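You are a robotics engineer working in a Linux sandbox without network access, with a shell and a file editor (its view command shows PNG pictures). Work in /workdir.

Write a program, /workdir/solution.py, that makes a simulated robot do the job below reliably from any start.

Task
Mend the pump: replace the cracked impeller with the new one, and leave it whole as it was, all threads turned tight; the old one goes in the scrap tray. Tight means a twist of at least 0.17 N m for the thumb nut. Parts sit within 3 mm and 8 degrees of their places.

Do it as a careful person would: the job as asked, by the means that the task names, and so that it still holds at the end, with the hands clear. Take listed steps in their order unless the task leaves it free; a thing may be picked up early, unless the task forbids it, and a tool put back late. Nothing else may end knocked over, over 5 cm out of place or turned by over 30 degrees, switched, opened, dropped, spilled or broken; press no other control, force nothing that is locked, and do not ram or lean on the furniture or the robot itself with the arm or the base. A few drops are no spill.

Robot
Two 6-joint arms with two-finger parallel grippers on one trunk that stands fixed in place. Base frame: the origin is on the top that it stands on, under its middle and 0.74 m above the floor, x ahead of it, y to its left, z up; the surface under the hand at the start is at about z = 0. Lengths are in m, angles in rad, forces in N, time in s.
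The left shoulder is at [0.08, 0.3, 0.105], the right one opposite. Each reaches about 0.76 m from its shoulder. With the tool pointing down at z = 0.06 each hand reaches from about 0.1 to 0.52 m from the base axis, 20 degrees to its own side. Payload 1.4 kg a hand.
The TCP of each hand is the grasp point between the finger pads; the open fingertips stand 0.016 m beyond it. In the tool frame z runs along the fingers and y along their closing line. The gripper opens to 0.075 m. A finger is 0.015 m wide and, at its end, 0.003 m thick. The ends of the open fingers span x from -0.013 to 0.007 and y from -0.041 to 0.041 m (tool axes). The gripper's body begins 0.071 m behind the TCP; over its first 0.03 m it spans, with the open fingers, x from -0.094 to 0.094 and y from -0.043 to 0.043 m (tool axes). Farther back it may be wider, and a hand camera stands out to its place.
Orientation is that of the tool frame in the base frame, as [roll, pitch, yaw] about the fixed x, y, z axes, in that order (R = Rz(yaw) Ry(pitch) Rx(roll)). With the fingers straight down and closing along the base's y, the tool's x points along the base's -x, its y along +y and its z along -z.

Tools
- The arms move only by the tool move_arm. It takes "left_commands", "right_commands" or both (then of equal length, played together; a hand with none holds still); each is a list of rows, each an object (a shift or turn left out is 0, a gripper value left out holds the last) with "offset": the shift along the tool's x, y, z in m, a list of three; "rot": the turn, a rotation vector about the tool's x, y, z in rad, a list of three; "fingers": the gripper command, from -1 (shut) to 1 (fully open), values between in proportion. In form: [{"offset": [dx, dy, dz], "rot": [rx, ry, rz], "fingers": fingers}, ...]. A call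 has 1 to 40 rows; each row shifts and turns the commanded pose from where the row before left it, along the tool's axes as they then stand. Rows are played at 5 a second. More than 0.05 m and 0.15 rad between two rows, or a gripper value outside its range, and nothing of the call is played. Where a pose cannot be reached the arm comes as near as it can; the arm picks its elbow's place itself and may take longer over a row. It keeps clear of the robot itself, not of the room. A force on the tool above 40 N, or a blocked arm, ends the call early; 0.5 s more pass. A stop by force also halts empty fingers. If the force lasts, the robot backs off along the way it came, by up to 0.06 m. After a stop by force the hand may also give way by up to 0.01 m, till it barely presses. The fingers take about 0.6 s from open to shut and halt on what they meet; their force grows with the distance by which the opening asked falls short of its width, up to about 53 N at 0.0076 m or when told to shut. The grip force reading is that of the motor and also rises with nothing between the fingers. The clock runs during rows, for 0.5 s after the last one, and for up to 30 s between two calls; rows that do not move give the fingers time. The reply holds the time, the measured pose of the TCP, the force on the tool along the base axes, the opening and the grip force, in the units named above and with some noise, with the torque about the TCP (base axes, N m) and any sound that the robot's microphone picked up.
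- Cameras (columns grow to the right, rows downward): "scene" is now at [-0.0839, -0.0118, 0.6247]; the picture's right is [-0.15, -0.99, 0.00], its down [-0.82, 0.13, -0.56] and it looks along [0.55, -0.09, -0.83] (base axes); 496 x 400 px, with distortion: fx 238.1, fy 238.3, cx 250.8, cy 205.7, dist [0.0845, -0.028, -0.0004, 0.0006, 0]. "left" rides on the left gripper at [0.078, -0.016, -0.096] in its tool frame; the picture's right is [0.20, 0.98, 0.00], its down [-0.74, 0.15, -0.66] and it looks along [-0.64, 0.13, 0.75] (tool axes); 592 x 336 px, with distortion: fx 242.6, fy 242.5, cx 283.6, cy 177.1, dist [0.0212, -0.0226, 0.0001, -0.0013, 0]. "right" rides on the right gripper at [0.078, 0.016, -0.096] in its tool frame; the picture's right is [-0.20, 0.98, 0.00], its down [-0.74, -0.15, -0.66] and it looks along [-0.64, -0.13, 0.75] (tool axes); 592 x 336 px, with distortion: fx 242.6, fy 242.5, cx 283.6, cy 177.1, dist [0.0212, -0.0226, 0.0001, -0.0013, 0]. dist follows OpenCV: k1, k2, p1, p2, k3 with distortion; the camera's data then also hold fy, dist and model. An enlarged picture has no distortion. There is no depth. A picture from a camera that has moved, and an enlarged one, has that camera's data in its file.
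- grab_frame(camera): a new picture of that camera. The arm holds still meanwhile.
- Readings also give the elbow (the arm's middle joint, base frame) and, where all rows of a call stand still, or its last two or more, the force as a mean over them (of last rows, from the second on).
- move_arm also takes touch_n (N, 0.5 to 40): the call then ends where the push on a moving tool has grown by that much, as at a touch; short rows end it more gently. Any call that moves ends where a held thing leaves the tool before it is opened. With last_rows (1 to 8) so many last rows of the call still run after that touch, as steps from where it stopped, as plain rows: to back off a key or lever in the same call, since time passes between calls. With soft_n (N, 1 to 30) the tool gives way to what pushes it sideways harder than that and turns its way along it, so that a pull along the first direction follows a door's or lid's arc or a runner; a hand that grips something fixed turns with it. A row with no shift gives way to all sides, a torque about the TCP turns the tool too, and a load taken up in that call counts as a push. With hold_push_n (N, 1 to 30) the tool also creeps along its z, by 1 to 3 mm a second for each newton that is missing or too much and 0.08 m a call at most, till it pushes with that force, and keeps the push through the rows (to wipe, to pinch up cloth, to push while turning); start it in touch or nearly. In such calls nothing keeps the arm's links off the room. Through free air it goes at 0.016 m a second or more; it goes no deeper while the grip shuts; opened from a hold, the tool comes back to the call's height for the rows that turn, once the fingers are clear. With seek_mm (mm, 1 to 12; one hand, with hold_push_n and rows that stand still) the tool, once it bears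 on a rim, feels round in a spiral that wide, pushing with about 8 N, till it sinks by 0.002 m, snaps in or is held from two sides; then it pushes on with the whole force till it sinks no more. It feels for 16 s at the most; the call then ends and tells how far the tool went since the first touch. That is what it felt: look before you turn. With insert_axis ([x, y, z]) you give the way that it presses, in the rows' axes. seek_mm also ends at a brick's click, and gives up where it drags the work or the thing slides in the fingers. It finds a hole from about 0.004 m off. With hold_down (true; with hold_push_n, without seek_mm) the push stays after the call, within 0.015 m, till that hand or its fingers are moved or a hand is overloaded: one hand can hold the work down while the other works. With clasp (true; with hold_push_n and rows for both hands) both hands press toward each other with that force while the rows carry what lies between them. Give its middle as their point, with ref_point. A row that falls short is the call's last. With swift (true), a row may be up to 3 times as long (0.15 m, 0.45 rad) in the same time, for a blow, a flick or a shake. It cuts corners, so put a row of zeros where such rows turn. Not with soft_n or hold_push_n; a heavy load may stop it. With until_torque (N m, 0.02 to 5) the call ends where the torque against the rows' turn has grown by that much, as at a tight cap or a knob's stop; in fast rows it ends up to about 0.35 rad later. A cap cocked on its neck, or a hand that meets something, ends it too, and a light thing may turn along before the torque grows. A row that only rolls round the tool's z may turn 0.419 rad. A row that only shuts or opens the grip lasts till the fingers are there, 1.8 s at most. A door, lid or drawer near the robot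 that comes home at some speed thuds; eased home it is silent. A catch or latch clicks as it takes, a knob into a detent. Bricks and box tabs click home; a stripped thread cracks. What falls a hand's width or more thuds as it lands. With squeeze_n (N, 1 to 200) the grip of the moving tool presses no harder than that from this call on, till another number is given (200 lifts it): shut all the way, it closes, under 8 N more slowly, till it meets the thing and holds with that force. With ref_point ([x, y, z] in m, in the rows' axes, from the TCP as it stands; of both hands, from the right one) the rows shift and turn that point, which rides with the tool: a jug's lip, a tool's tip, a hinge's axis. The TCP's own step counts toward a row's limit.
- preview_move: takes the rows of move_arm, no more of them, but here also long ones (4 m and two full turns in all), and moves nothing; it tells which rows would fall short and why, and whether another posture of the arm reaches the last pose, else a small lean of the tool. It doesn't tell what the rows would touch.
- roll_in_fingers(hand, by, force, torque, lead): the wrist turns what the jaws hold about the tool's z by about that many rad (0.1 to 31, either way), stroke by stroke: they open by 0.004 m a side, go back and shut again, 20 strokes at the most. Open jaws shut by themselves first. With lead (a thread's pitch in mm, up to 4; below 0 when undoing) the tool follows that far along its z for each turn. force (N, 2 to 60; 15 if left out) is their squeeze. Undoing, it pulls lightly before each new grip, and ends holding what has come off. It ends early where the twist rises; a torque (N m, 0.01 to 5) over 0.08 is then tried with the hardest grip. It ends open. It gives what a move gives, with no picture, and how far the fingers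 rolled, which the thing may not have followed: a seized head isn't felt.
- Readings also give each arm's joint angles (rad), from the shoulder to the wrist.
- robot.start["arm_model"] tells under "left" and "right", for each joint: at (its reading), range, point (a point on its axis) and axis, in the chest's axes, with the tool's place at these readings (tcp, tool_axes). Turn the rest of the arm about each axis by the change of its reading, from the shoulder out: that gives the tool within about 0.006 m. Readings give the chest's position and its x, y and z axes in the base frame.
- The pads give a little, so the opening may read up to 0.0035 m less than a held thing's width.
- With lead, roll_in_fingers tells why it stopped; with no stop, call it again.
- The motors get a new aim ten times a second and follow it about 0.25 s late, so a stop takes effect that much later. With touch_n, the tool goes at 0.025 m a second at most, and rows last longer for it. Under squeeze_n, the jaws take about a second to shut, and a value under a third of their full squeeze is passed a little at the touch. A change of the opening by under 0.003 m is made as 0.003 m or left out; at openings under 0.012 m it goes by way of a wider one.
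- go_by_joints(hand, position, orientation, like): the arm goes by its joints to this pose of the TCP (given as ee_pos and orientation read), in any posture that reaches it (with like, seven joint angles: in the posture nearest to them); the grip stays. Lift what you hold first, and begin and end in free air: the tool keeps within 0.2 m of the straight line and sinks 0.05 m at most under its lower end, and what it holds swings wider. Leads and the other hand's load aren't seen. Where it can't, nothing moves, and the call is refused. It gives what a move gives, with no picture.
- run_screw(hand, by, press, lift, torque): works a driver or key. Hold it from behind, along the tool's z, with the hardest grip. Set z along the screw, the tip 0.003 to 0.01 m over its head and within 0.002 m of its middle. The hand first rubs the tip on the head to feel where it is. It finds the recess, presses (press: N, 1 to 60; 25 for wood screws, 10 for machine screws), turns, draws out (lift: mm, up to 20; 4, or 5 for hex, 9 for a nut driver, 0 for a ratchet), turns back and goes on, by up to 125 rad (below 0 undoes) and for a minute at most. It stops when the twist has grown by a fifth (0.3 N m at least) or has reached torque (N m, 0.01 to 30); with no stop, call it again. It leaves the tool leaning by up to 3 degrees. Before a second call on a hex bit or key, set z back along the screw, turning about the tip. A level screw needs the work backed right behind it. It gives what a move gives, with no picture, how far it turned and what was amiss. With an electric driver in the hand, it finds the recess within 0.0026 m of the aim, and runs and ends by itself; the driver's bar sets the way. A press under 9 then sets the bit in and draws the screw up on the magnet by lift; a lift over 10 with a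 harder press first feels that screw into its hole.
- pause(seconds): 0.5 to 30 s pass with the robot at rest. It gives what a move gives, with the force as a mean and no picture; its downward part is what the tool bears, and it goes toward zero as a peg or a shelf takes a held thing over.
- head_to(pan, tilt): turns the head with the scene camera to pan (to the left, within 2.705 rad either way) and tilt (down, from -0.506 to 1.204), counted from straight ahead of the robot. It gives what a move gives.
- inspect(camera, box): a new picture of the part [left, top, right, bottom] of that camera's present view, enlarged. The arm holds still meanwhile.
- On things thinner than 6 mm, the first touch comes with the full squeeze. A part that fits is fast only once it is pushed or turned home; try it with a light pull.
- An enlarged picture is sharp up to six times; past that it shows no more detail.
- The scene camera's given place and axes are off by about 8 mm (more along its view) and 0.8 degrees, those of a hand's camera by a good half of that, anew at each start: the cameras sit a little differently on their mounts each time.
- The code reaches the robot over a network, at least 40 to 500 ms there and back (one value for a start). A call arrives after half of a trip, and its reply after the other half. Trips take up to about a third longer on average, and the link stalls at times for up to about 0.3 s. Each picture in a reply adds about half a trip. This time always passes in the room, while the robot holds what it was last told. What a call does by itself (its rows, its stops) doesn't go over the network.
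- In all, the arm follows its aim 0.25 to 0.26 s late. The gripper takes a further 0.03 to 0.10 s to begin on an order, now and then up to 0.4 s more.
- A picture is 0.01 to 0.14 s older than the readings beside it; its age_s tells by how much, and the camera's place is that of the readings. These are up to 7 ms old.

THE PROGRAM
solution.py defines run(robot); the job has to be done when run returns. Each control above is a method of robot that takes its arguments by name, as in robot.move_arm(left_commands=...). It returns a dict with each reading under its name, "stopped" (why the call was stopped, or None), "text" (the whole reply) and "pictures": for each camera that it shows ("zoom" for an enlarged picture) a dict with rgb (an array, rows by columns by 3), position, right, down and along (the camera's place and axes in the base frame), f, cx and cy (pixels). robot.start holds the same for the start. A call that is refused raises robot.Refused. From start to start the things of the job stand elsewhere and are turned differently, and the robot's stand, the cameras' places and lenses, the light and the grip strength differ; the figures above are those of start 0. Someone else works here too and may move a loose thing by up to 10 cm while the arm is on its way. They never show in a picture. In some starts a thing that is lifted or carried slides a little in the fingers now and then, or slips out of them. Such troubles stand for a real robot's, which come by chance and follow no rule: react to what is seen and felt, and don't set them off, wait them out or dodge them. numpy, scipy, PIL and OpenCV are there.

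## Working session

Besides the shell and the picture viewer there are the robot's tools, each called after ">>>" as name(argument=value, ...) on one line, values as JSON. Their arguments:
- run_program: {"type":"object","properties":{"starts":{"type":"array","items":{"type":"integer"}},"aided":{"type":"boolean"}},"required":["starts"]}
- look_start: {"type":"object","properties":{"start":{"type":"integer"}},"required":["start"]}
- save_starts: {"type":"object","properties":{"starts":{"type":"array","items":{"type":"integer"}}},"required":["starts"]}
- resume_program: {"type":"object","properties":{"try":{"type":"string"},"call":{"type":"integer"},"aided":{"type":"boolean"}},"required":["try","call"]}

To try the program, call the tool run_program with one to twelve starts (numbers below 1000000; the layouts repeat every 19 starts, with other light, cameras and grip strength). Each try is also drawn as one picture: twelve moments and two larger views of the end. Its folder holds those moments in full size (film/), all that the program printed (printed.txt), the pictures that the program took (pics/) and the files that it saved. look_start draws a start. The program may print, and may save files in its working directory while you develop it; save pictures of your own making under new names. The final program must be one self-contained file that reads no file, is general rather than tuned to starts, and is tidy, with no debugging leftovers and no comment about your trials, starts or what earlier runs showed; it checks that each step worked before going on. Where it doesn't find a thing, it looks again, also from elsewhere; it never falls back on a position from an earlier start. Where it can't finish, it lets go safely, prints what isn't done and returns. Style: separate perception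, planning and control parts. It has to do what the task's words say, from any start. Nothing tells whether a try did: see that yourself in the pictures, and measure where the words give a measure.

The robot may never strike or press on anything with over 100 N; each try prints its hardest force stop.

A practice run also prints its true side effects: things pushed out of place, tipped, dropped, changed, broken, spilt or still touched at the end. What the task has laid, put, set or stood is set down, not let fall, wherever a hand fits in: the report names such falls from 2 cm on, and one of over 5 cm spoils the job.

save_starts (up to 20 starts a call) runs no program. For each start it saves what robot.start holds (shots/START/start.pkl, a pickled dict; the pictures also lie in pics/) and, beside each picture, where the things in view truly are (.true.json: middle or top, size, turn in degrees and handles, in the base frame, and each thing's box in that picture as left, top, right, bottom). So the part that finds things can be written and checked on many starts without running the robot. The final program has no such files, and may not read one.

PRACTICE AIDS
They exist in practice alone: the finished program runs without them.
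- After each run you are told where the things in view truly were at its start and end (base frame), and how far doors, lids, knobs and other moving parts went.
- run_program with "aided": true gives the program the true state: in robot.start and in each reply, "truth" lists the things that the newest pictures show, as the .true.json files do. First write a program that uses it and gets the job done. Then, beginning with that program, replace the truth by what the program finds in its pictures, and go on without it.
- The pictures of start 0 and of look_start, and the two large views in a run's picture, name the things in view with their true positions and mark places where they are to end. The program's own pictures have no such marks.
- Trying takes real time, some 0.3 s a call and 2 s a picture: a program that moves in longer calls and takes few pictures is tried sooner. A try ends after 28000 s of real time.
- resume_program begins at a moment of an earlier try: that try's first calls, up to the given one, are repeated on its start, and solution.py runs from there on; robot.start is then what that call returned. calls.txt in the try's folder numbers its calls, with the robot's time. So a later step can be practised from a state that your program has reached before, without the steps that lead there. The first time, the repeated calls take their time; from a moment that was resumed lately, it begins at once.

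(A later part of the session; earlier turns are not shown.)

View /workdir/runs/030_start29/film.png

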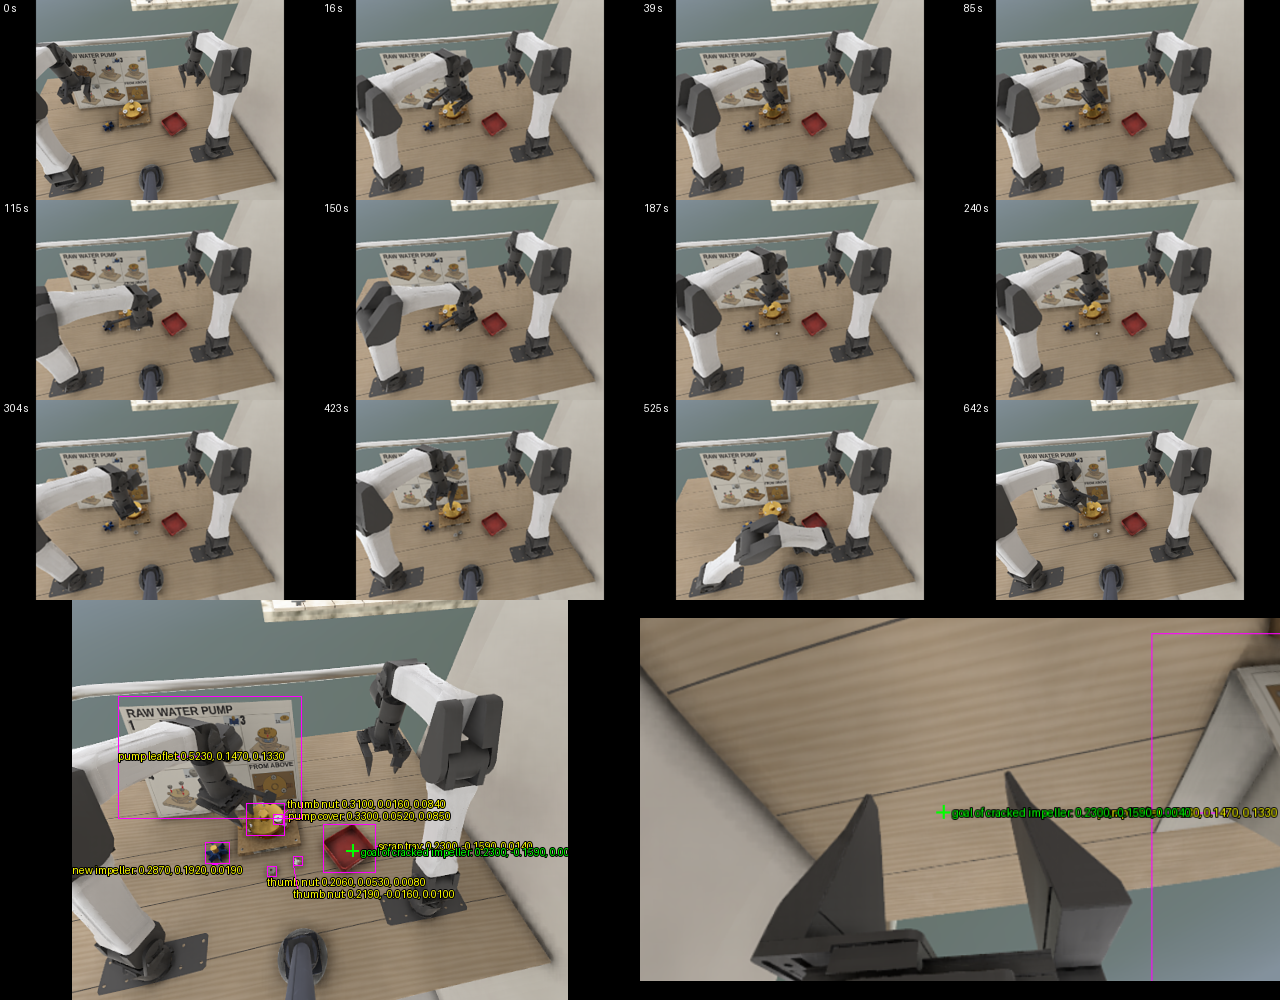

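```bash
cd /workdir && wc -l src/*.py && ls runs | tail -20
```

```text
   124 src/1_geometry.py
   598 src/2_perception.py
   217 src/3_planning.py
   244 src/4_control.py
   726 src/5_job.py
   122 src/harness.py
  2031 total
028_start4
028_start7
029_start0
029_start10
029_start12
029_start13
029_start14
029_start15
029_start2
029_start3
029_start5
029_start6
029_start8
029_start9
030_start20
030_start23
030_start26
030_start29
030_start32
030_start35
```

```bash
cd /workdir && cat src/1_geometry.py
```

```text
"""Mend the pump: swap its cracked impeller for the new one and close it up tight again.

Perception fits edge models of the parts to the pictures. Planning chooses arms, grasps, resting
places and routes. Control drives the soft arms by their joints and calibrates them on the pump.
The job at the end strings the steps together and checks each of them.
"""
import contextlib
import copy
import itertools

import cv2
import numpy as np
from scipy.spatial.transform import Rotation

UP = np.array([0.0, 0.0, 1.0])


class Trouble(Exception):
    """A step could not be done."""


class Lost(Trouble):
    """A thing is no longer where an arm had it or expected it."""

    def __init__(self, thing, arm, how):
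        super().__init__(f"the {thing.name} {how}")
        self.thing, self.arm = thing, arm


# ======================================================================================
# Geometry
# ======================================================================================

def pose(position=(0, 0, 0), rotation=None):
    T = np.eye(4)
    T[:3, 3] = position
    if rotation is not None:
        T[:3, :3] = rotation
    return T


def turn(vector):
    return Rotation.from_rotvec(vector).as_matrix()


def placed(x, y, z=0.0, yaw=0.0):
    """The pose of an upright thing."""
    return pose((x, y, z), turn(yaw * UP))


def inverse(T):
    return pose(-T[:3, :3].T @ T[:3, 3], T[:3, :3].T)


def apply(T, points):
    return np.asarray(points) @ T[:3, :3].T + T[:3, 3]


def raised(T, height):
    return pose(height * UP) @ T


def backed(T, length):
    """A tool pose drawn back along its fingers."""
    return T @ pose(-length * UP)


def turned(vector):
    return pose(rotation=turn(vector))


def gap(A, B):
    """The shift and the turn from pose A to pose B, in the outer frame."""
    return np.r_[B[:3, 3] - A[:3, 3], Rotation.from_matrix(B[:3, :3] @ A[:3, :3].T).as_rotvec()]


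def apart(A, B):
    """The level distance between two poses."""
    return np.linalg.norm(A[:2, 3] - B[:2, 3])


def unit(vectors):
    return vectors / np.maximum(np.linalg.norm(vectors, axis=-1, keepdims=True), 1e-12)


def wrap(angle, period=2 * np.pi):
    return (angle + period / 2) % period - period / 2


def heading(vector):
    return np.arctan2(vector[1], vector[0])


def lean(T):
    """The angle between a frame's z and the vertical."""
    return np.arccos(np.clip(T[2, 2], -1, 1))


def tipped(T):
    return lean(T) > 0.5


def levelled(T):
    """The pose turned upright about its own origin by the shortest way."""
    return pose(T[:3, 3], turn(unit(np.cross(T[:3, 2], UP)) * lean(T)) @ T[:3, :3])


def ring(radius, z, count=24, centre=(0, 0)):
    angles = (np.arange(count) + 0.5) * 2 * np.pi / count
    return np.c_[centre[0] + radius * np.cos(angles), centre[1] + radius * np.sin(angles), np.full(count, z)]


def drum(radius, bottom, top, count=24, centre=(0, 0)):
    return np.vstack([ring(radius, z, count, centre) for z in (bottom, top)])


def pointing_down(position, yaw):
    """The tool pose with the fingers down and the hand's camera looking along yaw."""
    return pose(position, turn(yaw * UP) @ np.diag([-1.0, 1.0, -1.0]))


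def tool_yaw(T):
    return heading(-T[:3, 0])
```

```bash
cd /workdir && sed -n 1,320p src/2_perception.py
```

```text
# ======================================================================================
# Perception: pictures and the fitting of edge models
# ======================================================================================

# Contrast of an edge (inside less outside) in the channels brightness, yellowness and redness.
LIGHT, YELLOW, RED = np.eye(3)
EITHER = np.zeros(3)
# When an edge shows: always, on the side facing the camera, on the other side, on the outline
# of the whole shape, or on that outline where the line of sight grazes an upright wall.
ALWAYS, NEAR, FAR, OUTLINE, GRAZING = range(5)
TABLE = (0.02, -0.48), (0.62, 0.48)  # corners of the part of the table that is searched


def channels(rgb, blur):
    r, g, b = np.moveaxis(np.log(cv2.GaussianBlur(rgb.astype(np.float32), (0, 0), blur) + 14), 2, 0)
    return np.dstack([(r + g + b) / 3, 0.45 * r + 0.55 * g - b, 2 * (r - g)]).astype(np.float32)


class View:
    """A picture without distortion, and where its camera stood."""

    def __init__(self, picture):
        self.rgb, self.f = picture["rgb"], picture["f"]
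        self.centre = np.array([picture["cx"], picture["cy"]])
        if "dist" in picture:
            ideal = np.array([[self.f, 0, self.centre[0]], [0, self.f, self.centre[1]], [0, 0, 1]])
            lens = ideal.copy()
            lens[1, 1] = picture["fy"]
            self.rgb = cv2.undistort(self.rgb, lens, np.array(picture["dist"], float), None, ideal)
        axes = np.c_[picture["right"], picture["down"], picture["along"]]
        self.pose = pose(picture["position"], Rotation.from_matrix(axes).as_matrix())
        self.size = np.array(self.rgb.shape[1::-1])
        self.channels = channels(self.rgb, 0.8)
        self.covered = self.blank()

    def blank(self):
        return np.zeros(self.rgb.shape[:2], np.uint8)

    def pixels(self, points):
        """Where points in the camera's frame appear."""
        return self.centre + self.f * points[..., :2] / np.maximum(points[..., 2:], 1e-3)

    def project(self, points):
        """Where points in the base frame appear."""
        return self.pixels(apply(inverse(self.pose), points))

    def on_level(self, pixels, z):
        """The points at height z that appear at these pixels."""
        flat = (np.asarray(pixels, float) - self.centre) / self.f
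        rays = np.concatenate([flat, np.ones(flat.shape[:-1] + (1,))], -1) @ self.pose[:3, :3].T
        return self.pose[:3, 3] + rays * (z - self.pose[2, 3]) / np.minimum(rays[..., 2:], -1e-3)

    def paint(self, solids):
        """The mask of convex solids, each given by its corners in the camera's frame."""
        mask = self.blank()
        for corners in solids:
            spots = np.round(np.clip(self.pixels(corners), -8000, 8000) * 8).astype(np.int32)
            cv2.fillConvexPoly(mask, cv2.convexHull(spots), 1, cv2.LINE_8, 3)
        return mask

    def covering(self, solids, margin=0.0012):
        """This view with the parts left out that lie behind solids given in the base frame."""
        width = 2 * int(margin * self.f / 0.13 + 1.5) + 1
        mask = self.paint([apply(inverse(self.pose), corners) for corners in solids])
        view = copy.copy(self)
        view.covered = self.covered | cv2.dilate(mask, cv2.getStructuringElement(cv2.MORPH_ELLIPSE, (width, width)))
        return view

    def sample(self, image, pixels):
        spots = np.clip(np.round(pixels).astype(int), 0, self.size - 1)
        return image[spots[..., 1], spots[..., 0]]


EDGE = np.dtype([("at", float, 3), ("along", float, 3), ("out", float, 3), ("sign", float, 3),
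                 ("shows", int), ("weight", float), ("loose", bool)])


def edges(points, along, out, sign, shows, weight):
    made = np.zeros(len(points), EDGE)
    for name, value in zip(EDGE.names, (points, along, out, sign, shows, weight)):
        made[name] = value
    return made


def rim(radius, z, count, sign=EITHER, shows=ALWAYS, weight=1.0, centre=(0, 0)):
    out = ring(1, 0, count)
    return edges(ring(radius, z, count, centre), np.cross(UP, out), out, sign, shows, weight)


def line(start, end, out, count, sign=EITHER, shows=ALWAYS, weight=1.0):
    span = np.subtract(end, start)
    return edges(start + np.outer((np.arange(count) + 0.5) / count, span), unit(span), out, sign, shows, weight)


class Shape:
    """Edge points of a thing, the upright posts that can hide them and the solids of its outline."""

    def __init__(self, edge_lists=(), posts=(), solids=()):
        self.edges = np.concatenate(list(edge_lists) + [np.zeros(0, EDGE)])
        self.posts, self.solids = list(posts), list(solids)

    def __add__(self, other):
        return Shape([self.edges, other.edges], self.posts + other.posts, self.solids + other.solids)

    def mapped(self, matrix=np.eye(3), shift=np.zeros(3)):
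        """The shape turned about its z or squashed, and then shifted."""
        moved = self.edges.copy()
        moved["at"] = moved["at"] @ matrix.T + shift
        moved["along"] = unit(moved["along"] @ matrix.T)
        moved["out"] = unit(moved["out"] @ np.linalg.inv(matrix))
        posts = [(*(matrix[:2, :2] @ (x, y) + shift[:2]), bottom + shift[2], top + shift[2], radius)
                 for x, y, bottom, top, radius in self.posts]
        return type(self)([moved], posts, [corners @ matrix.T + shift for corners in self.solids])

    def loosened(self):
        """The shape as a piece that has some play, at right angles to z, in a larger one."""
        shape = self.mapped()
        shape.edges["loose"] = True
        return shape

    def deformed(self, matrix, play):
        """The shape squashed, with its loose piece shifted."""
        shape = self.mapped(matrix)
        shape.edges["at"] += np.outer(shape.edges["loose"], play)
        return shape

    def behind_posts(self, eye):
        points = self.edges["at"]
        sight = eye - points
        hidden = np.zeros(len(points), bool)
        for x, y, bottom, top, radius in self.posts:
            enter, leave = np.sort([(z - points[:, 2]) / sight[:, 2] for z in (bottom, top)], axis=0).clip(0, 1)
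            aside = points[:, :2] - (x, y)
            nearest = -(aside * sight[:, :2]).sum(1) / ((sight[:, :2] ** 2).sum(1) + 1e-12)
            miss = aside + np.clip(nearest, enter, leave)[:, None] * sight[:, :2]
            hidden |= (leave > enter + 0.004) & (np.linalg.norm(miss, axis=1) < radius)
        return hidden

    def seen(self, view, T):
        """The edges that show at pose T in the camera's frame, their pixels and outward normals."""
        points, shows = self.edges["at"], self.edges["shows"]
        eye = inverse(T)[:3, 3]
        sight = unit(eye - points)
        facing = (sight * self.edges["out"]).sum(1)
        inner = apply(T, points)
        pixels = view.pixels(inner)
        along, out = (view.pixels(apply(T, points + 1e-4 * self.edges[key])) - pixels for key in ("along", "out"))
        normals = unit(np.c_[along[:, 1], -along[:, 0]])
        normals *= np.where((normals * out).sum(1) < 0, -1, 1)[:, None]
        good = (inner[:, 2] > 0.02) & np.all((pixels > 3) & (pixels < view.size - 4), axis=1)
        good &= ~self.behind_posts(eye) & (view.sample(view.covered, pixels) == 0)
        good &= ((shows != NEAR) | (facing > 0.08)) & ((shows != FAR) | (facing < 0.08))
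        good &= (shows != GRAZING) | (np.abs(facing) < 0.2 * np.linalg.norm(sight[:, :2], axis=1))
        if self.solids:
            body = view.paint([apply(T, corners) for corners in self.solids])
            good &= (shows < OUTLINE) | (view.sample(body, pixels + 1.8 * normals) == 0)
        return self.edges[good], pixels[good], normals[good]


class AllRound(Shape):
    """A shape that is seen from any side; where its edges crowd together, as on a rim seen edge-on, they count as one."""

    def seen(self, view, T):
        shown, pixels, normals = super().seen(view, T)
        spacing = np.linalg.norm(pixels[:, None] - pixels, axis=2) * T[2, 3] / view.f
        shown["weight"] *= 1.5 / (np.exp(-(spacing / 0.0015) ** 2) * (normals @ normals.T) ** 2).sum(1)
        return shown, pixels, normals


def nearest_edges(view, pixels, normals, signs, reach):
    """How far along each normal the picture's matching edge lies, and how clear it is (0 to 1)."""
    steps = np.arange(-reach - 1, reach + 1.01, 0.5)
    sideways = np.c_[-normals[:, 1], normals[:, 0]]
    profile = 0
    for side in (-1, 0, 1):
        spots = ((pixels + side * sideways)[:, None] + steps[:, None] * normals[:, None]).astype(np.float32)
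        profile += cv2.remap(view.channels, spots[..., 0], spots[..., 1], cv2.INTER_LINEAR,
                             borderMode=cv2.BORDER_REPLICATE) / 3
    contrast, steps = profile[:, :-4] - profile[:, 4:], steps[2:-2]
    strength = np.where(signs.any(1)[:, None], np.maximum((contrast * signs[:, None]).sum(2), 0),
                        np.linalg.norm(contrast, axis=2))
    peaks = (strength[:, 1:-1] >= strength[:, :-2]) & (strength[:, 1:-1] > strength[:, 2:])
    merit = peaks * np.minimum(strength[:, 1:-1], 0.25) * np.exp(-(steps[1:-1] / reach) ** 2)
    best = merit.argmax(1) + 1
    before, peak, after = (strength[np.arange(len(pixels)), best + k] for k in (-1, 0, 1))
    between = np.clip(0.5 * (before - after) / np.minimum(before - 2 * peak + after, -1e-6), -1, 1)
    return steps[best] + 0.5 * between, (merit.max(1) > 0) * np.clip((peak - 0.03) / 0.1, 0, 1)


def squashing(axis, ratio):
    return np.eye(3) + (ratio - 1) * np.outer(axis, axis)


class Fit:
    """A shape's pose in the base frame, and the share of its edges that the picture bears out."""

    def __init__(self, T, support, count=0):
        self.pose, self.support, self.count = T, support, count


def refine(view, shape, start, prior, spread, reach, squash):
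    """Pulls a pose in the camera's frame onto the picture's edges by robust least squares.

    Fitted along with it are the squash, the play of a loose piece, and the swell: by how many
    pixels the colour of a thing bleeds over its outline."""
    axis, expected = squash or (UP, 1.0)
    stiffness = np.diag([0.0] * 6 + [0.03 ** -2 if squash else 1e12] + [0.001 ** -2] * 2 + [1.0])
    stiffness[:6, :6] = np.linalg.inv(spread if np.ndim(spread) == 2 else np.diag(np.square(spread)))
    T, ratio, play, swell = start, expected, np.zeros(3), 0.0
    for reach in np.maximum(reach * np.array([1, 0.8, 0.6, 0.4, 0.25, 0]), 2):
        shown, pixels, normals = shape.deformed(squashing(axis, ratio), play).seen(view, T)
        if len(shown) < 12:
            return Fit(view.pose @ prior, 0.0)
        loose, outline = shown["loose"][:, None], shown["shows"] >= OUTLINE
        pixels = pixels + swell * outline[:, None] * normals
        offsets, clarity = nearest_edges(view, pixels, normals, shown["sign"], reach)
        targets = pixels + offsets[:, None] * normals
        rigid = (shown["at"] - loose * play) @ squashing(axis, 1 / ratio)
        for _ in range(4):
            points = rigid @ squashing(axis, ratio) + loose * play
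            inner = apply(T, points)
            misses = ((targets - view.pixels(inner)) * normals).sum(1) - swell * outline
            slope = np.c_[normals, -(normals * inner[:, :2]).sum(1) / inner[:, 2]] * (view.f / inner[:, 2:]) @ T[:3, :3]
            J = np.c_[slope, np.cross(points, slope), (slope @ axis) * (rigid @ axis), loose * slope[:, :2], outline]
            weights = clarity * shown["weight"] / (1 + (4 * misses / reach) ** 2)
            home = np.r_[gap(np.eye(4), inverse(T) @ prior), expected - ratio, -play[:2], -swell]
            step = np.linalg.solve(J.T @ (weights[:, None] * J) + stiffness, J.T @ (weights * misses) + stiffness @ home)
            T, ratio = T @ pose(step[:3], turn(step[3:6])), ratio + step[6]
            play, swell = play + np.r_[step[7:9], 0], swell + step[9]
    agreeing = shown["weight"] * clarity * (np.abs(misses) < 1)
    return Fit(view.pose @ T, agreeing.sum() / shown["weight"].sum(), len(shown))


def slope_image(view, stride):
    """The slopes of a picture's channels, to the right and downward, smoothed for steps of stride pixels."""
    soft = channels(view.rgb, 0.6 * stride)
    slopes = np.dstack([cv2.Sobel(soft, cv2.CV_32F, dx, 1 - dx) * stride / 4 for dx in (1, 0)])
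    slopes[view.covered > 0] = slopes[[0, -1]] = slopes[:, [0, -1]] = 0
    return slopes


def likeness(shown, normals, slopes):
    """How well edges agree (0 to 1) with the slopes found under them, for each of many placements."""
    across = -slopes[..., :3] * normals[..., :1] - slopes[..., 3:] * normals[..., 1:]
    along = slopes[..., :3] * normals[..., 1:] - slopes[..., 3:] * normals[..., :1]
    match = np.where(shown["sign"].any(1), (across * shown["sign"]).sum(2), np.linalg.norm(across, axis=2))
    return np.clip((match - np.linalg.norm(along, axis=2)) / 0.15, 0, 1) @ shown["weight"] / shown["weight"].sum()


def coarse_poses(view, shape, prior, span, depths, yaws):
    """Tries shifts across the view and along it, and turns about the upright; gives the best few."""
    middle, pivot = apply(prior, shape.edges["at"].mean(0)), pose(shape.edges["at"].mean(0) * UP)
    upright = (view.pose @ prior)[2, :3] if tipped(view.pose @ prior) else UP
    scale = view.f / max(middle[2], 0.02)
    stride = max(1.5, span * scale / 16)
    slopes = slope_image(view, stride)
    strides = round(span * scale / stride)
    shifts = stride * np.array(list(itertools.product(range(-strides, strides + 1), repeat=2)))
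    found = []
    for yaw, depth in itertools.product(yaws, depths):
        T = pose(unit(middle) * depth) @ prior @ pivot @ turned(yaw * upright) @ inverse(pivot)
        shown, pixels, normals = shape.seen(view, T)
        if len(shown) >= 12:
            merit = likeness(shown, normals, view.sample(slopes, pixels + shifts[:, None]))
            found.append((merit.max(), pose(np.r_[shifts[merit.argmax()] * (middle[2] + depth) / view.f, 0]) @ T))
    return [T for _, T in sorted(found, key=lambda entry: -entry[0])[:3]], stride


def locate(view, shape, guess, span=0.005, depth=0.0, yaws=(0.0,), spread=(0.01, 0.01, 0.01, 0.1, 0.1, 0.1), squash=None):
    """Finds a shape within span of a guessed pose; spread says how far each freedom may stray.

    spread is six deviations or their covariance, in the shape's frame. squash is (axis, ratio)
    for a soft part that a grip has flattened by about that ratio."""
    prior = inverse(view.pose) @ guess
    depths = np.linspace(-depth, depth, 2 * int(np.ceil(depth / max(0.003, span / 5))) + 1)
    flattened = shape.mapped(squashing(*squash)) if squash else shape
    starts, stride = coarse_poses(view, flattened, prior, span, depths, yaws)
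    reach = max(12 if shape.edges["loose"].any() else 6, 2.5 * stride)
    fits = [refine(view, shape, T, prior, spread, reach, squash) for T in starts]
    return max(fits + [Fit(guess, 0.0)], key=lambda fit: fit.support)


def best_turn(view, marks, T, period):
    """The pose turned about its own axis so that the marks which tell its turn match the picture best."""
    slopes, found = slope_image(view, 1.5), []
    for yaw in np.arange(-period / 2, period / 2, 0.015):
        shown, pixels, normals = marks.seen(view, inverse(view.pose) @ T @ placed(0, 0, 0, yaw))
        if len(shown):
            found.append((len(shown) * likeness(shown, normals, view.sample(slopes, pixels[None]))[0], yaw))
    return T @ placed(0, 0, 0, max(found + [(0, 0)])[1])


def grid(area, step):
    """Points on the table between two corners, as rows along x and columns along y."""
    x, y = np.meshgrid(*(np.arange(start, end, step) for start, end in zip(*area)), indexing="ij")
    return np.dstack([x, y, 0 * x])


def shown_at(view, points):
    """The pixels of points, and which of them the view shows."""
    pixels = view.project(points)
    return pixels, np.all((pixels > 0) & (pixels < view.size - 1), axis=-1) & (view.sample(view.covered, pixels) == 0)


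def highest_peaks(spots, strength, least, count):
    peaks = (strength > least) & (strength == cv2.dilate(strength, np.ones((17, 17))))
    return [pose(spot) for spot in spots[peaks][np.argsort(-strength[peaks])[:count]]]


def blobs(view, colour, spots, height, count):
    """Poses on a grid of spots where a patch of colour, some 16 steps wide, stands out at a height above them."""
    pixels, shown = shown_at(view, spots + height * UP)
    if not shown.any():
        return []
    value = view.sample(view.channels @ colour, pixels)
    value = np.where(shown, value - np.median(value[shown]), 0).astype(np.float32)
    strength = cv2.GaussianBlur(value, (0, 0), 4) - cv2.GaussianBlur(value, (0, 0), 10).clip(0) * 1.5
    return highest_peaks(spots, shown * strength, 0.05, count)
```

```bash
cd /workdir && sed -n 320,600p src/2_perception.py
```

```text
def knots(view, spots, radius, count):
    """Poses on a grid of spots where edges of all directions crowd within a radius, unlike grain and seams."""
    pixels, shown = shown_at(view, spots + radius * UP)
    if not shown.any():
        return []
    size = radius * view.f / np.median(apply(inverse(view.pose), spots[shown])[:, 2])
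    u, v = np.split(slope_image(view, max(size / 8, 1.2)), 2, axis=2)
    uu, uv, vv = (cv2.GaussianBlur((a * b).sum(2), (0, 0), size / 2) for a, b in ((u, u), (u, v), (v, v)))
    strength = np.sqrt(np.maximum(uu + vv - np.hypot(uu - vv, 2 * uv), 0) / 2)
    return highest_peaks(spots, shown * view.sample(strength, pixels), 0.02, count)


def sweep_grid(view, shape, spots, yaws, count):
    """The few best upright poses for a shape among a grid of spots and some turns."""
    step, spots = spots[0, 1, 1] - spots[0, 0, 1], spots.reshape(-1, 3)
    off_centre = np.abs(view.project(spots) / view.size - 0.5).max(1)
    if off_centre.min() > 0.45:
        return []
    middle, spots = spots[off_centre.argmin()], spots[off_centre < 0.5]
    slopes = slope_image(view, max(1.5, step * view.f / np.linalg.norm(middle - view.pose[:3, 3])))
    bare = copy.copy(view)
    bare.covered, merits = view.blank(), np.zeros((len(yaws), len(spots)))
    for row, yaw in zip(merits, yaws):
        shown, _, normals = shape.mapped(turn(yaw * UP)).seen(bare, inverse(view.pose) @ pose(middle))
        thinning = len(shown) // 70 + 1
        shown, normals = shown[::thinning], normals[::thinning]
        if len(shown):
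            row[:] = likeness(shown, normals, view.sample(slopes, view.project(spots[:, None] + shown["at"])))
    found = []
    for _ in range(count):
        turned, at = np.unravel_index(merits.argmax(), merits.shape)
        found.append(placed(*spots[at], yaws[turned]))
        merits[:, np.linalg.norm(spots - spots[at], axis=1) < 0.018] = 0
    return found


# ======================================================================================
# Perception: the shapes of the parts, each with its origin under its axis
# ======================================================================================

VANE_ANGLE = np.pi / 6  # of an impeller in the pump
STUDS = [0.041 * np.array([np.cos(angle), np.sin(angle), 0]) for angle in np.radians([0, 120, 240])]
BOARD_HALF, BOARD_TOP = np.array([0.062, 0.085]), 0.015
SEAT, FLANGE, SHAFT_TIP, STUD_TIP = 0.050, 0.072, 0.074, 0.0875
COVER_TOP = FLANGE + 0.004
TRAY_HALF, TRAY_FLOOR, TRAY_TOP = np.array([0.0542, 0.0483]), 0.004, 0.028
LEAFLET = np.array([(x, y, z) for x, z in ((0, 0), (0.135, 0.265)) for y in (-0.21, 0.21)])
LEAFLET_LEAN = np.arctan2(LEAFLET[2, 0], LEAFLET[2, 2])


def board_shape():
    (x, y), lists = BOARD_HALF, []
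    for side in (1, -1):
        lists += [rim(0.0041, 0.0162, 14, -YELLOW, centre=(side * 0.05, end * 0.073)) for end in (1, -1)]
        lists.append(line((side * x, -0.078, BOARD_TOP), (side * x, 0.078, BOARD_TOP), (side, 0, 0), 24, YELLOW, FAR, 0.5))
        lists.append(line((-0.056, side * y, BOARD_TOP), (0.056, side * y, BOARD_TOP), (0, side, 0), 18, YELLOW, FAR, 0.5))
    hoses = [(0, side * along, 0.038, 0.06, 0.013) for side in (1, -1) for along in (0.05, 0.062, 0.074)]
    return Shape(lists, [(0, 0, 0.06, 0.0708, 0.0495), (0, 0, BOARD_TOP, 0.06, 0.036)] + hoses)


def pump_solids():
    """The flange, the body and the two hose stubs."""
    stubs = [np.array([(x, side * y, 0.049 + z) for x, z, _ in ring(0.011, 0, 8) for y in (0.036, 0.087)]) for side in (1, -1)]
    return [drum(0.05, 0.06, FLANGE), drum(0.036, BOARD_TOP, 0.06)] + stubs


def flange_shape():
    return Shape([rim(0.03427, FLANGE, 80, -LIGHT), rim(0.032, FLANGE, 80, LIGHT),
                  rim(0.04994, 0.0712, 100, YELLOW, FAR, 0.5)])


def wall(radius, bottom, top, count, sign, centre=(0, 0)):
    """Upright lines round a drum, of which those at its sides show."""
    return np.concatenate([line((*at[:2], bottom), (*at[:2], top), out, count, sign, GRAZING)
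                           for at, out in zip(ring(radius, 0, 16, centre), ring(1, 0, 16))])


def stud_shape(foot):
    lists = [rim(0.00292, 0.0869, 12, -YELLOW, FAR), wall(0.003, foot + 0.001, 0.0865, 8, -YELLOW)]
    return Shape(lists + [rim(0.003, foot, 12, -YELLOW, NEAR)] * (foot == FLANGE), [(0, 0, foot + 0.001, 0.0859, 0.0022)])


def cover_shape():
    lists = [rim(0.05, 0.004, 100, YELLOW, FAR), rim(0.05, 0.004, 100, EITHER, NEAR, 0.4),
             rim(0.0151, 0.004, 30, EITHER, NEAR, 0.5), rim(0.0129, 0.006, 36, -LIGHT, NEAR),
             rim(0.0129, 0.0226, 36, LIGHT, NEAR)]
    return Shape(lists, [(0, 0, 0.006, 0.0226, 0.0127), (0, 0, -0.004, 0.0036, 0.0497)])


def holes_shape():
    return Shape([rim(0.0035, 0.004, 18, -0.7 * (YELLOW + LIGHT), centre=stud) for stud in STUDS])


def nut_shape(sign):
    return Shape([rim(0.01055, 0.016, 44, sign), rim(0.0032, 0.016, 20)],
                 [(0, 0, 0.005, 0.0155, 0.012), (0, 0, 0, 0.005, 0.008)])


def tumbled_nut_shape():
    """What shows of a nut from any side."""
    rims = (0.01055, 0.016, 36), (0.0032, 0.016, 14), (0.0105, 0.006, 36), (0.0068, 0, 24), (0.004, 0, 16)
    walls = [wall(0.0113, 0.0068, 0.0145, 8, EITHER), wall(0.0074, 0.001, 0.005, 4, EITHER)]
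    return AllRound([rim(*size) for size in rims] + walls, [(0, 0, 0.0063, 0.0156, 0.0102), (0, 0, 0.0004, 0.0063, 0.0065)])


def stem_shape():
    return Shape([rim(0.0081, 0.0378, 40, EITHER, FAR), rim(0.0077, 0.0205, 30, EITHER, NEAR)],
                 [(0, 0, 0.021, 0.0373, 0.0071)])


def six_vanes(vane):
    return sum((vane.mapped(turn(k * np.pi / 3 * UP)) for k in range(6)), stem_shape())


def seated_shape():
    """What shows of an impeller down in the bore: its stem and the tops of its vanes."""
    return six_vanes(Shape(line((0.0135, side * 0.00235, 0.0201), (0.0227, side * 0.00155, 0.0201), (0, side, 0), 6, LIGHT)
                           for side in (1, -1)))


def impeller_shape(sign):
    foot, top, bead, tip = 0.00125, 0.0201, 0.00204, (0.02546, 0)
    lists = [rim(bead, z, 8, sign, OUTLINE, centre=tip) for z in (foot, top)] + [wall(bead, foot, top, 6, sign, tip)]
    lists += [line((0.0128, side * 0.0024, z), (0.0227, side * 0.00155, z), (0, side, 0), 6, sign, OUTLINE)
              for side in (1, -1) for z in (foot, top)]
    blade = np.array([(x, side * y, z) for x, y in ((0.011, 0.00255), (0.0247, 0.0014)) for side in (1, -1) for z in (foot, top)])
    hub = Shape([rim(0.01224, z, 40, sign, OUTLINE) for z in (foot, 0.0205)],
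                solids=[drum(0.01224, foot, 0.0205), drum(0.0079, 0.0205, 0.0383)])
    return hub + six_vanes(Shape(lists, solids=[blade, drum(bead, foot, top, 12, tip)]))


def tray_shape():
    corners = np.array([(x, y, z) for x, y in TRAY_HALF * [(1, 1), (-1, 1), (-1, -1), (1, -1)] for z in (0.001, TRAY_TOP)])
    lists = [line(0.9 * start + 0.1 * end, 0.1 * start + 0.9 * end, unit((start + end) * (1, 1, 0)), 20, RED, OUTLINE)
             for start, end in zip(corners, np.roll(corners, 2, axis=0))]
    return Shape(lists, solids=[corners])


def leaflet_shape():
    """The outline of the leaflet, which leans back from its foot along x."""
    lists = [line(LEAFLET[0], LEAFLET[1], (-1, 0, 0), 24, -YELLOW), line(LEAFLET[2], LEAFLET[3], UP, 12)]
    return Shape(lists + [line(LEAFLET[k], LEAFLET[k + 2], LEAFLET[k], 12) for k in (0, 1)])


def finger_shape(opening, eye):
    """The edges of both fingers in the tool's frame, for a camera at eye."""
    lists = []
    for side in (1, -1):
        y = side * opening / 2
        if side * (y - eye[1]) > 0.008:
            lists.append(line((0.005, y + side * 1e-4, 0.016), (-0.004, y + side * 1e-4, 0.016), UP, 12, -LIGHT))
            lists.append(line((-0.00846, y + side * 1e-4, 0.013), (-0.03104, y + side * 1e-4, -0.02), (-1, 0, 1), 30, -LIGHT))
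        for (y0, z0), (y1, z1), count in (((0.00287, 0.0132), (0.00662, -0.0078), 20), ((0.0085, -0.0147), (0.01488, -0.03), 12)):
            lists.append(line((0.007, y + side * y0, z0), (0.007, y + side * y1, z1), (0, side, 0), count, -LIGHT))
        lists.append(line((0.006, y + side * 0.0008, 0.016), (0.006, y + side * 0.0018, 0.016), UP, 4, -LIGHT))
    return Shape(lists)


def finger_solids(opening):
    """The fingers and the slide behind them as convex solids in the tool's frame."""
    solids = [np.array(list(itertools.product((0.01, -0.094), (-0.06, 0.06), (-0.052, -0.068))))]
    for side in (1, -1):
        cuts = [[(x, side * (opening / 2 + y), z) for x in (0.007, -0.0064 - 0.684 * (0.016 - z)) for y in (0, thickness)]
                for z, thickness in ((0.016, 0.0024), (-0.012, 0.0074), (-0.052, 0.024))]
        solids += [np.array(lower + upper) for lower, upper in zip(cuts, cuts[1:])]
    return solids


# ======================================================================================
# Perception: the loose things
# ======================================================================================

FIRM, SLIPPING = 200, 30  # squeezes: the hardest, and one that slips before a nut is strained
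MOST_LEAN = 0.66          # of the tool, before the gripper's body nears the table


class Thing:
    """Something loose. Its bulk is given as tiers of (radius, bottom, top); period is the turn after
    which it looks the same, marks are small features that alone tell that turn, and stances are the
    poses in which it can come to rest. A search takes a fit for it from the support convincing on."""
    colour = period = marks = None
    stances, convincing = [np.eye(4)], 0.5

    def __init__(self, name):
        self.name, self.pose = name, None
        self.radius, self.height = max(tier[0] for tier in self.tiers), self.tiers[-1][2]

    def solids(self, T, margin=0.0):
        return [apply(T, drum(radius + margin, bottom - margin / 2, top + margin / 2)) for radius, bottom, top in self.tiers]

    def bounds(self, T, margin=0.0):
        return np.vstack(self.solids(T, margin))

    def turns(self):
        """The turns about its axis that a search has to try."""
        return np.arange(-self.period / 2, self.period / 2, 0.12) if self.period and not self.marks else (0.0,)

    def candidates(self, view, area, ground):
        """Poses in an area where a picture suggests it; ground lifts points onto what they stand over."""
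        spots = ground(grid(area, self.radius / 8))
        if self.colour is None:
            return sweep_grid(view, self.shape, spots, self.turns(), 3)
        return blobs(view, self.colour, spots, self.tiers[0][2] * 0.6, 3)

    def measure(self, view, guess, span, spread, any_turn=False, squash=None):
        """Fits it to a picture near a guess; spread is how far it may stray: level, in height and in lean."""
        level, height, tilt = spread
        spread = (level, level, height, tilt, tilt, 1e-3 if not self.period else 30 if any_turn else 0.1)
        fit = locate(view, self.shape, guess, span, 1.3 * height, self.turns() if any_turn else (0.0,), spread, squash)
        if self.marks and fit.support > 0.3:
            fit = locate(view, self.shape, best_turn(view, self.marks, fit.pose, self.period), 0.001, spread=spread[:5] + (0.02,))
        return fit


class Tray(Thing):
    shape, colour, period = tray_shape(), RED, np.pi
    tiers = [(0.06, 0, TRAY_TOP)]

    def contains(self, points):
        return np.all(np.abs(apply(inverse(self.pose), points)[..., :2]) < TRAY_HALF, axis=-1)


class Part(Thing):
    """A part of the pump. Its foot first meets the pump at the height entry, is on once it has sunk by
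    bite, and is home at seat; seated is what shows of it there. It is gripped at its waist, where it is
    width wide, with the tool hold_at above its foot or at one of these leans."""
    squeeze, soft, weight, turn_play, leans = FIRM, False, 0.0, 0.05, (0.0,)

    def __init__(self, name, axis=np.zeros(3), fitted=True):
        super().__init__(name)
        self.axis, self.fitted, self.grip = axis, fitted, None
        self.least_width, self.open_width = self.width * (0.3 if self.soft else 0.55), self.width + 0.02
        self.headroom = self.height - self.hold_at + 0.016  # the rise that takes the fingertips off it

    def grasp_point(self):
        return apply(self.pose, self.hold_at * UP)


class Nut(Part):
    shape, seated, tumbled = nut_shape(EITHER), nut_shape(-YELLOW), tumbled_nut_shape()
    tiers = [(0.008, 0, 0.005), (0.0115, 0.005, 0.016)]
    stances = [pose(middle * UP, turn([0, angle, 0])) @ pose(-0.008 * UP)
               for angle, middle in ((0, 0.008), (0.91, 0.0102), (np.pi / 2, 0.0113), (np.pi, 0.008))]
    waist, hold_at, width, turn_play, leans = 0.0108, 0.0245, 0.023, 0.3, np.linspace(-MOST_LEAN, MOST_LEAN, 7)
    seat, entry, bite, push = COVER_TOP, STUD_TIP, 0.004, 2

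    def candidates(self, view, area, ground):
        found = super().candidates(view, area, ground)[:2]
        others = knots(view, ground(grid(area, self.radius / 8)), self.radius, 5)
        return found + [T for T in others if all(apart(T, other) > 0.01 for other in found)]

    def measure(self, view, guess, span, spread, any_turn=False, squash=None):
        if not tipped(guess):
            return super().measure(view, guess, span, spread)
        (level, height, _), axes = spread, np.kron(np.eye(2), guess[:3, :3])
        spread = axes.T @ np.diag(np.square([level, level, height, 0.05, 0.05, 30 if any_turn else 0.2])) @ axes
        return locate(view, self.tumbled, guess, span, 0, np.arange(-9, 9) * np.pi / 9 if any_turn else (0.0,), spread)


class Cover(Part):
    shape, seated, marks = cover_shape() + holes_shape(), cover_shape(), holes_shape()
    colour, period, convincing = YELLOW, 2 * np.pi / 3, 0.6
    tiers = [(0.05, 0, 0.004), (0.015, 0.004, 0.025)]
    waist, hold_at, width, weight, turn_play = 0.0145, 0.0235, 0.026, 3.0, 0.012
    seat, entry, bite, push = FLANGE, STUD_TIP, 0.006, 8


class Impeller(Part):
    shape, seated, period = impeller_shape(EITHER), seated_shape(), np.pi / 3
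    tiers = [(0.0275, 0, 0.0205), (0.0082, 0.0205, 0.039)]
    waist, hold_at, width = 0.030, 0.042, 0.016
    seat, entry, bite, push = SEAT, SHAFT_TIP, 0.008, 30


class NewImpeller(Impeller):
    shape, colour = impeller_shape(-YELLOW), -YELLOW
    squeeze, soft = 12, True
```

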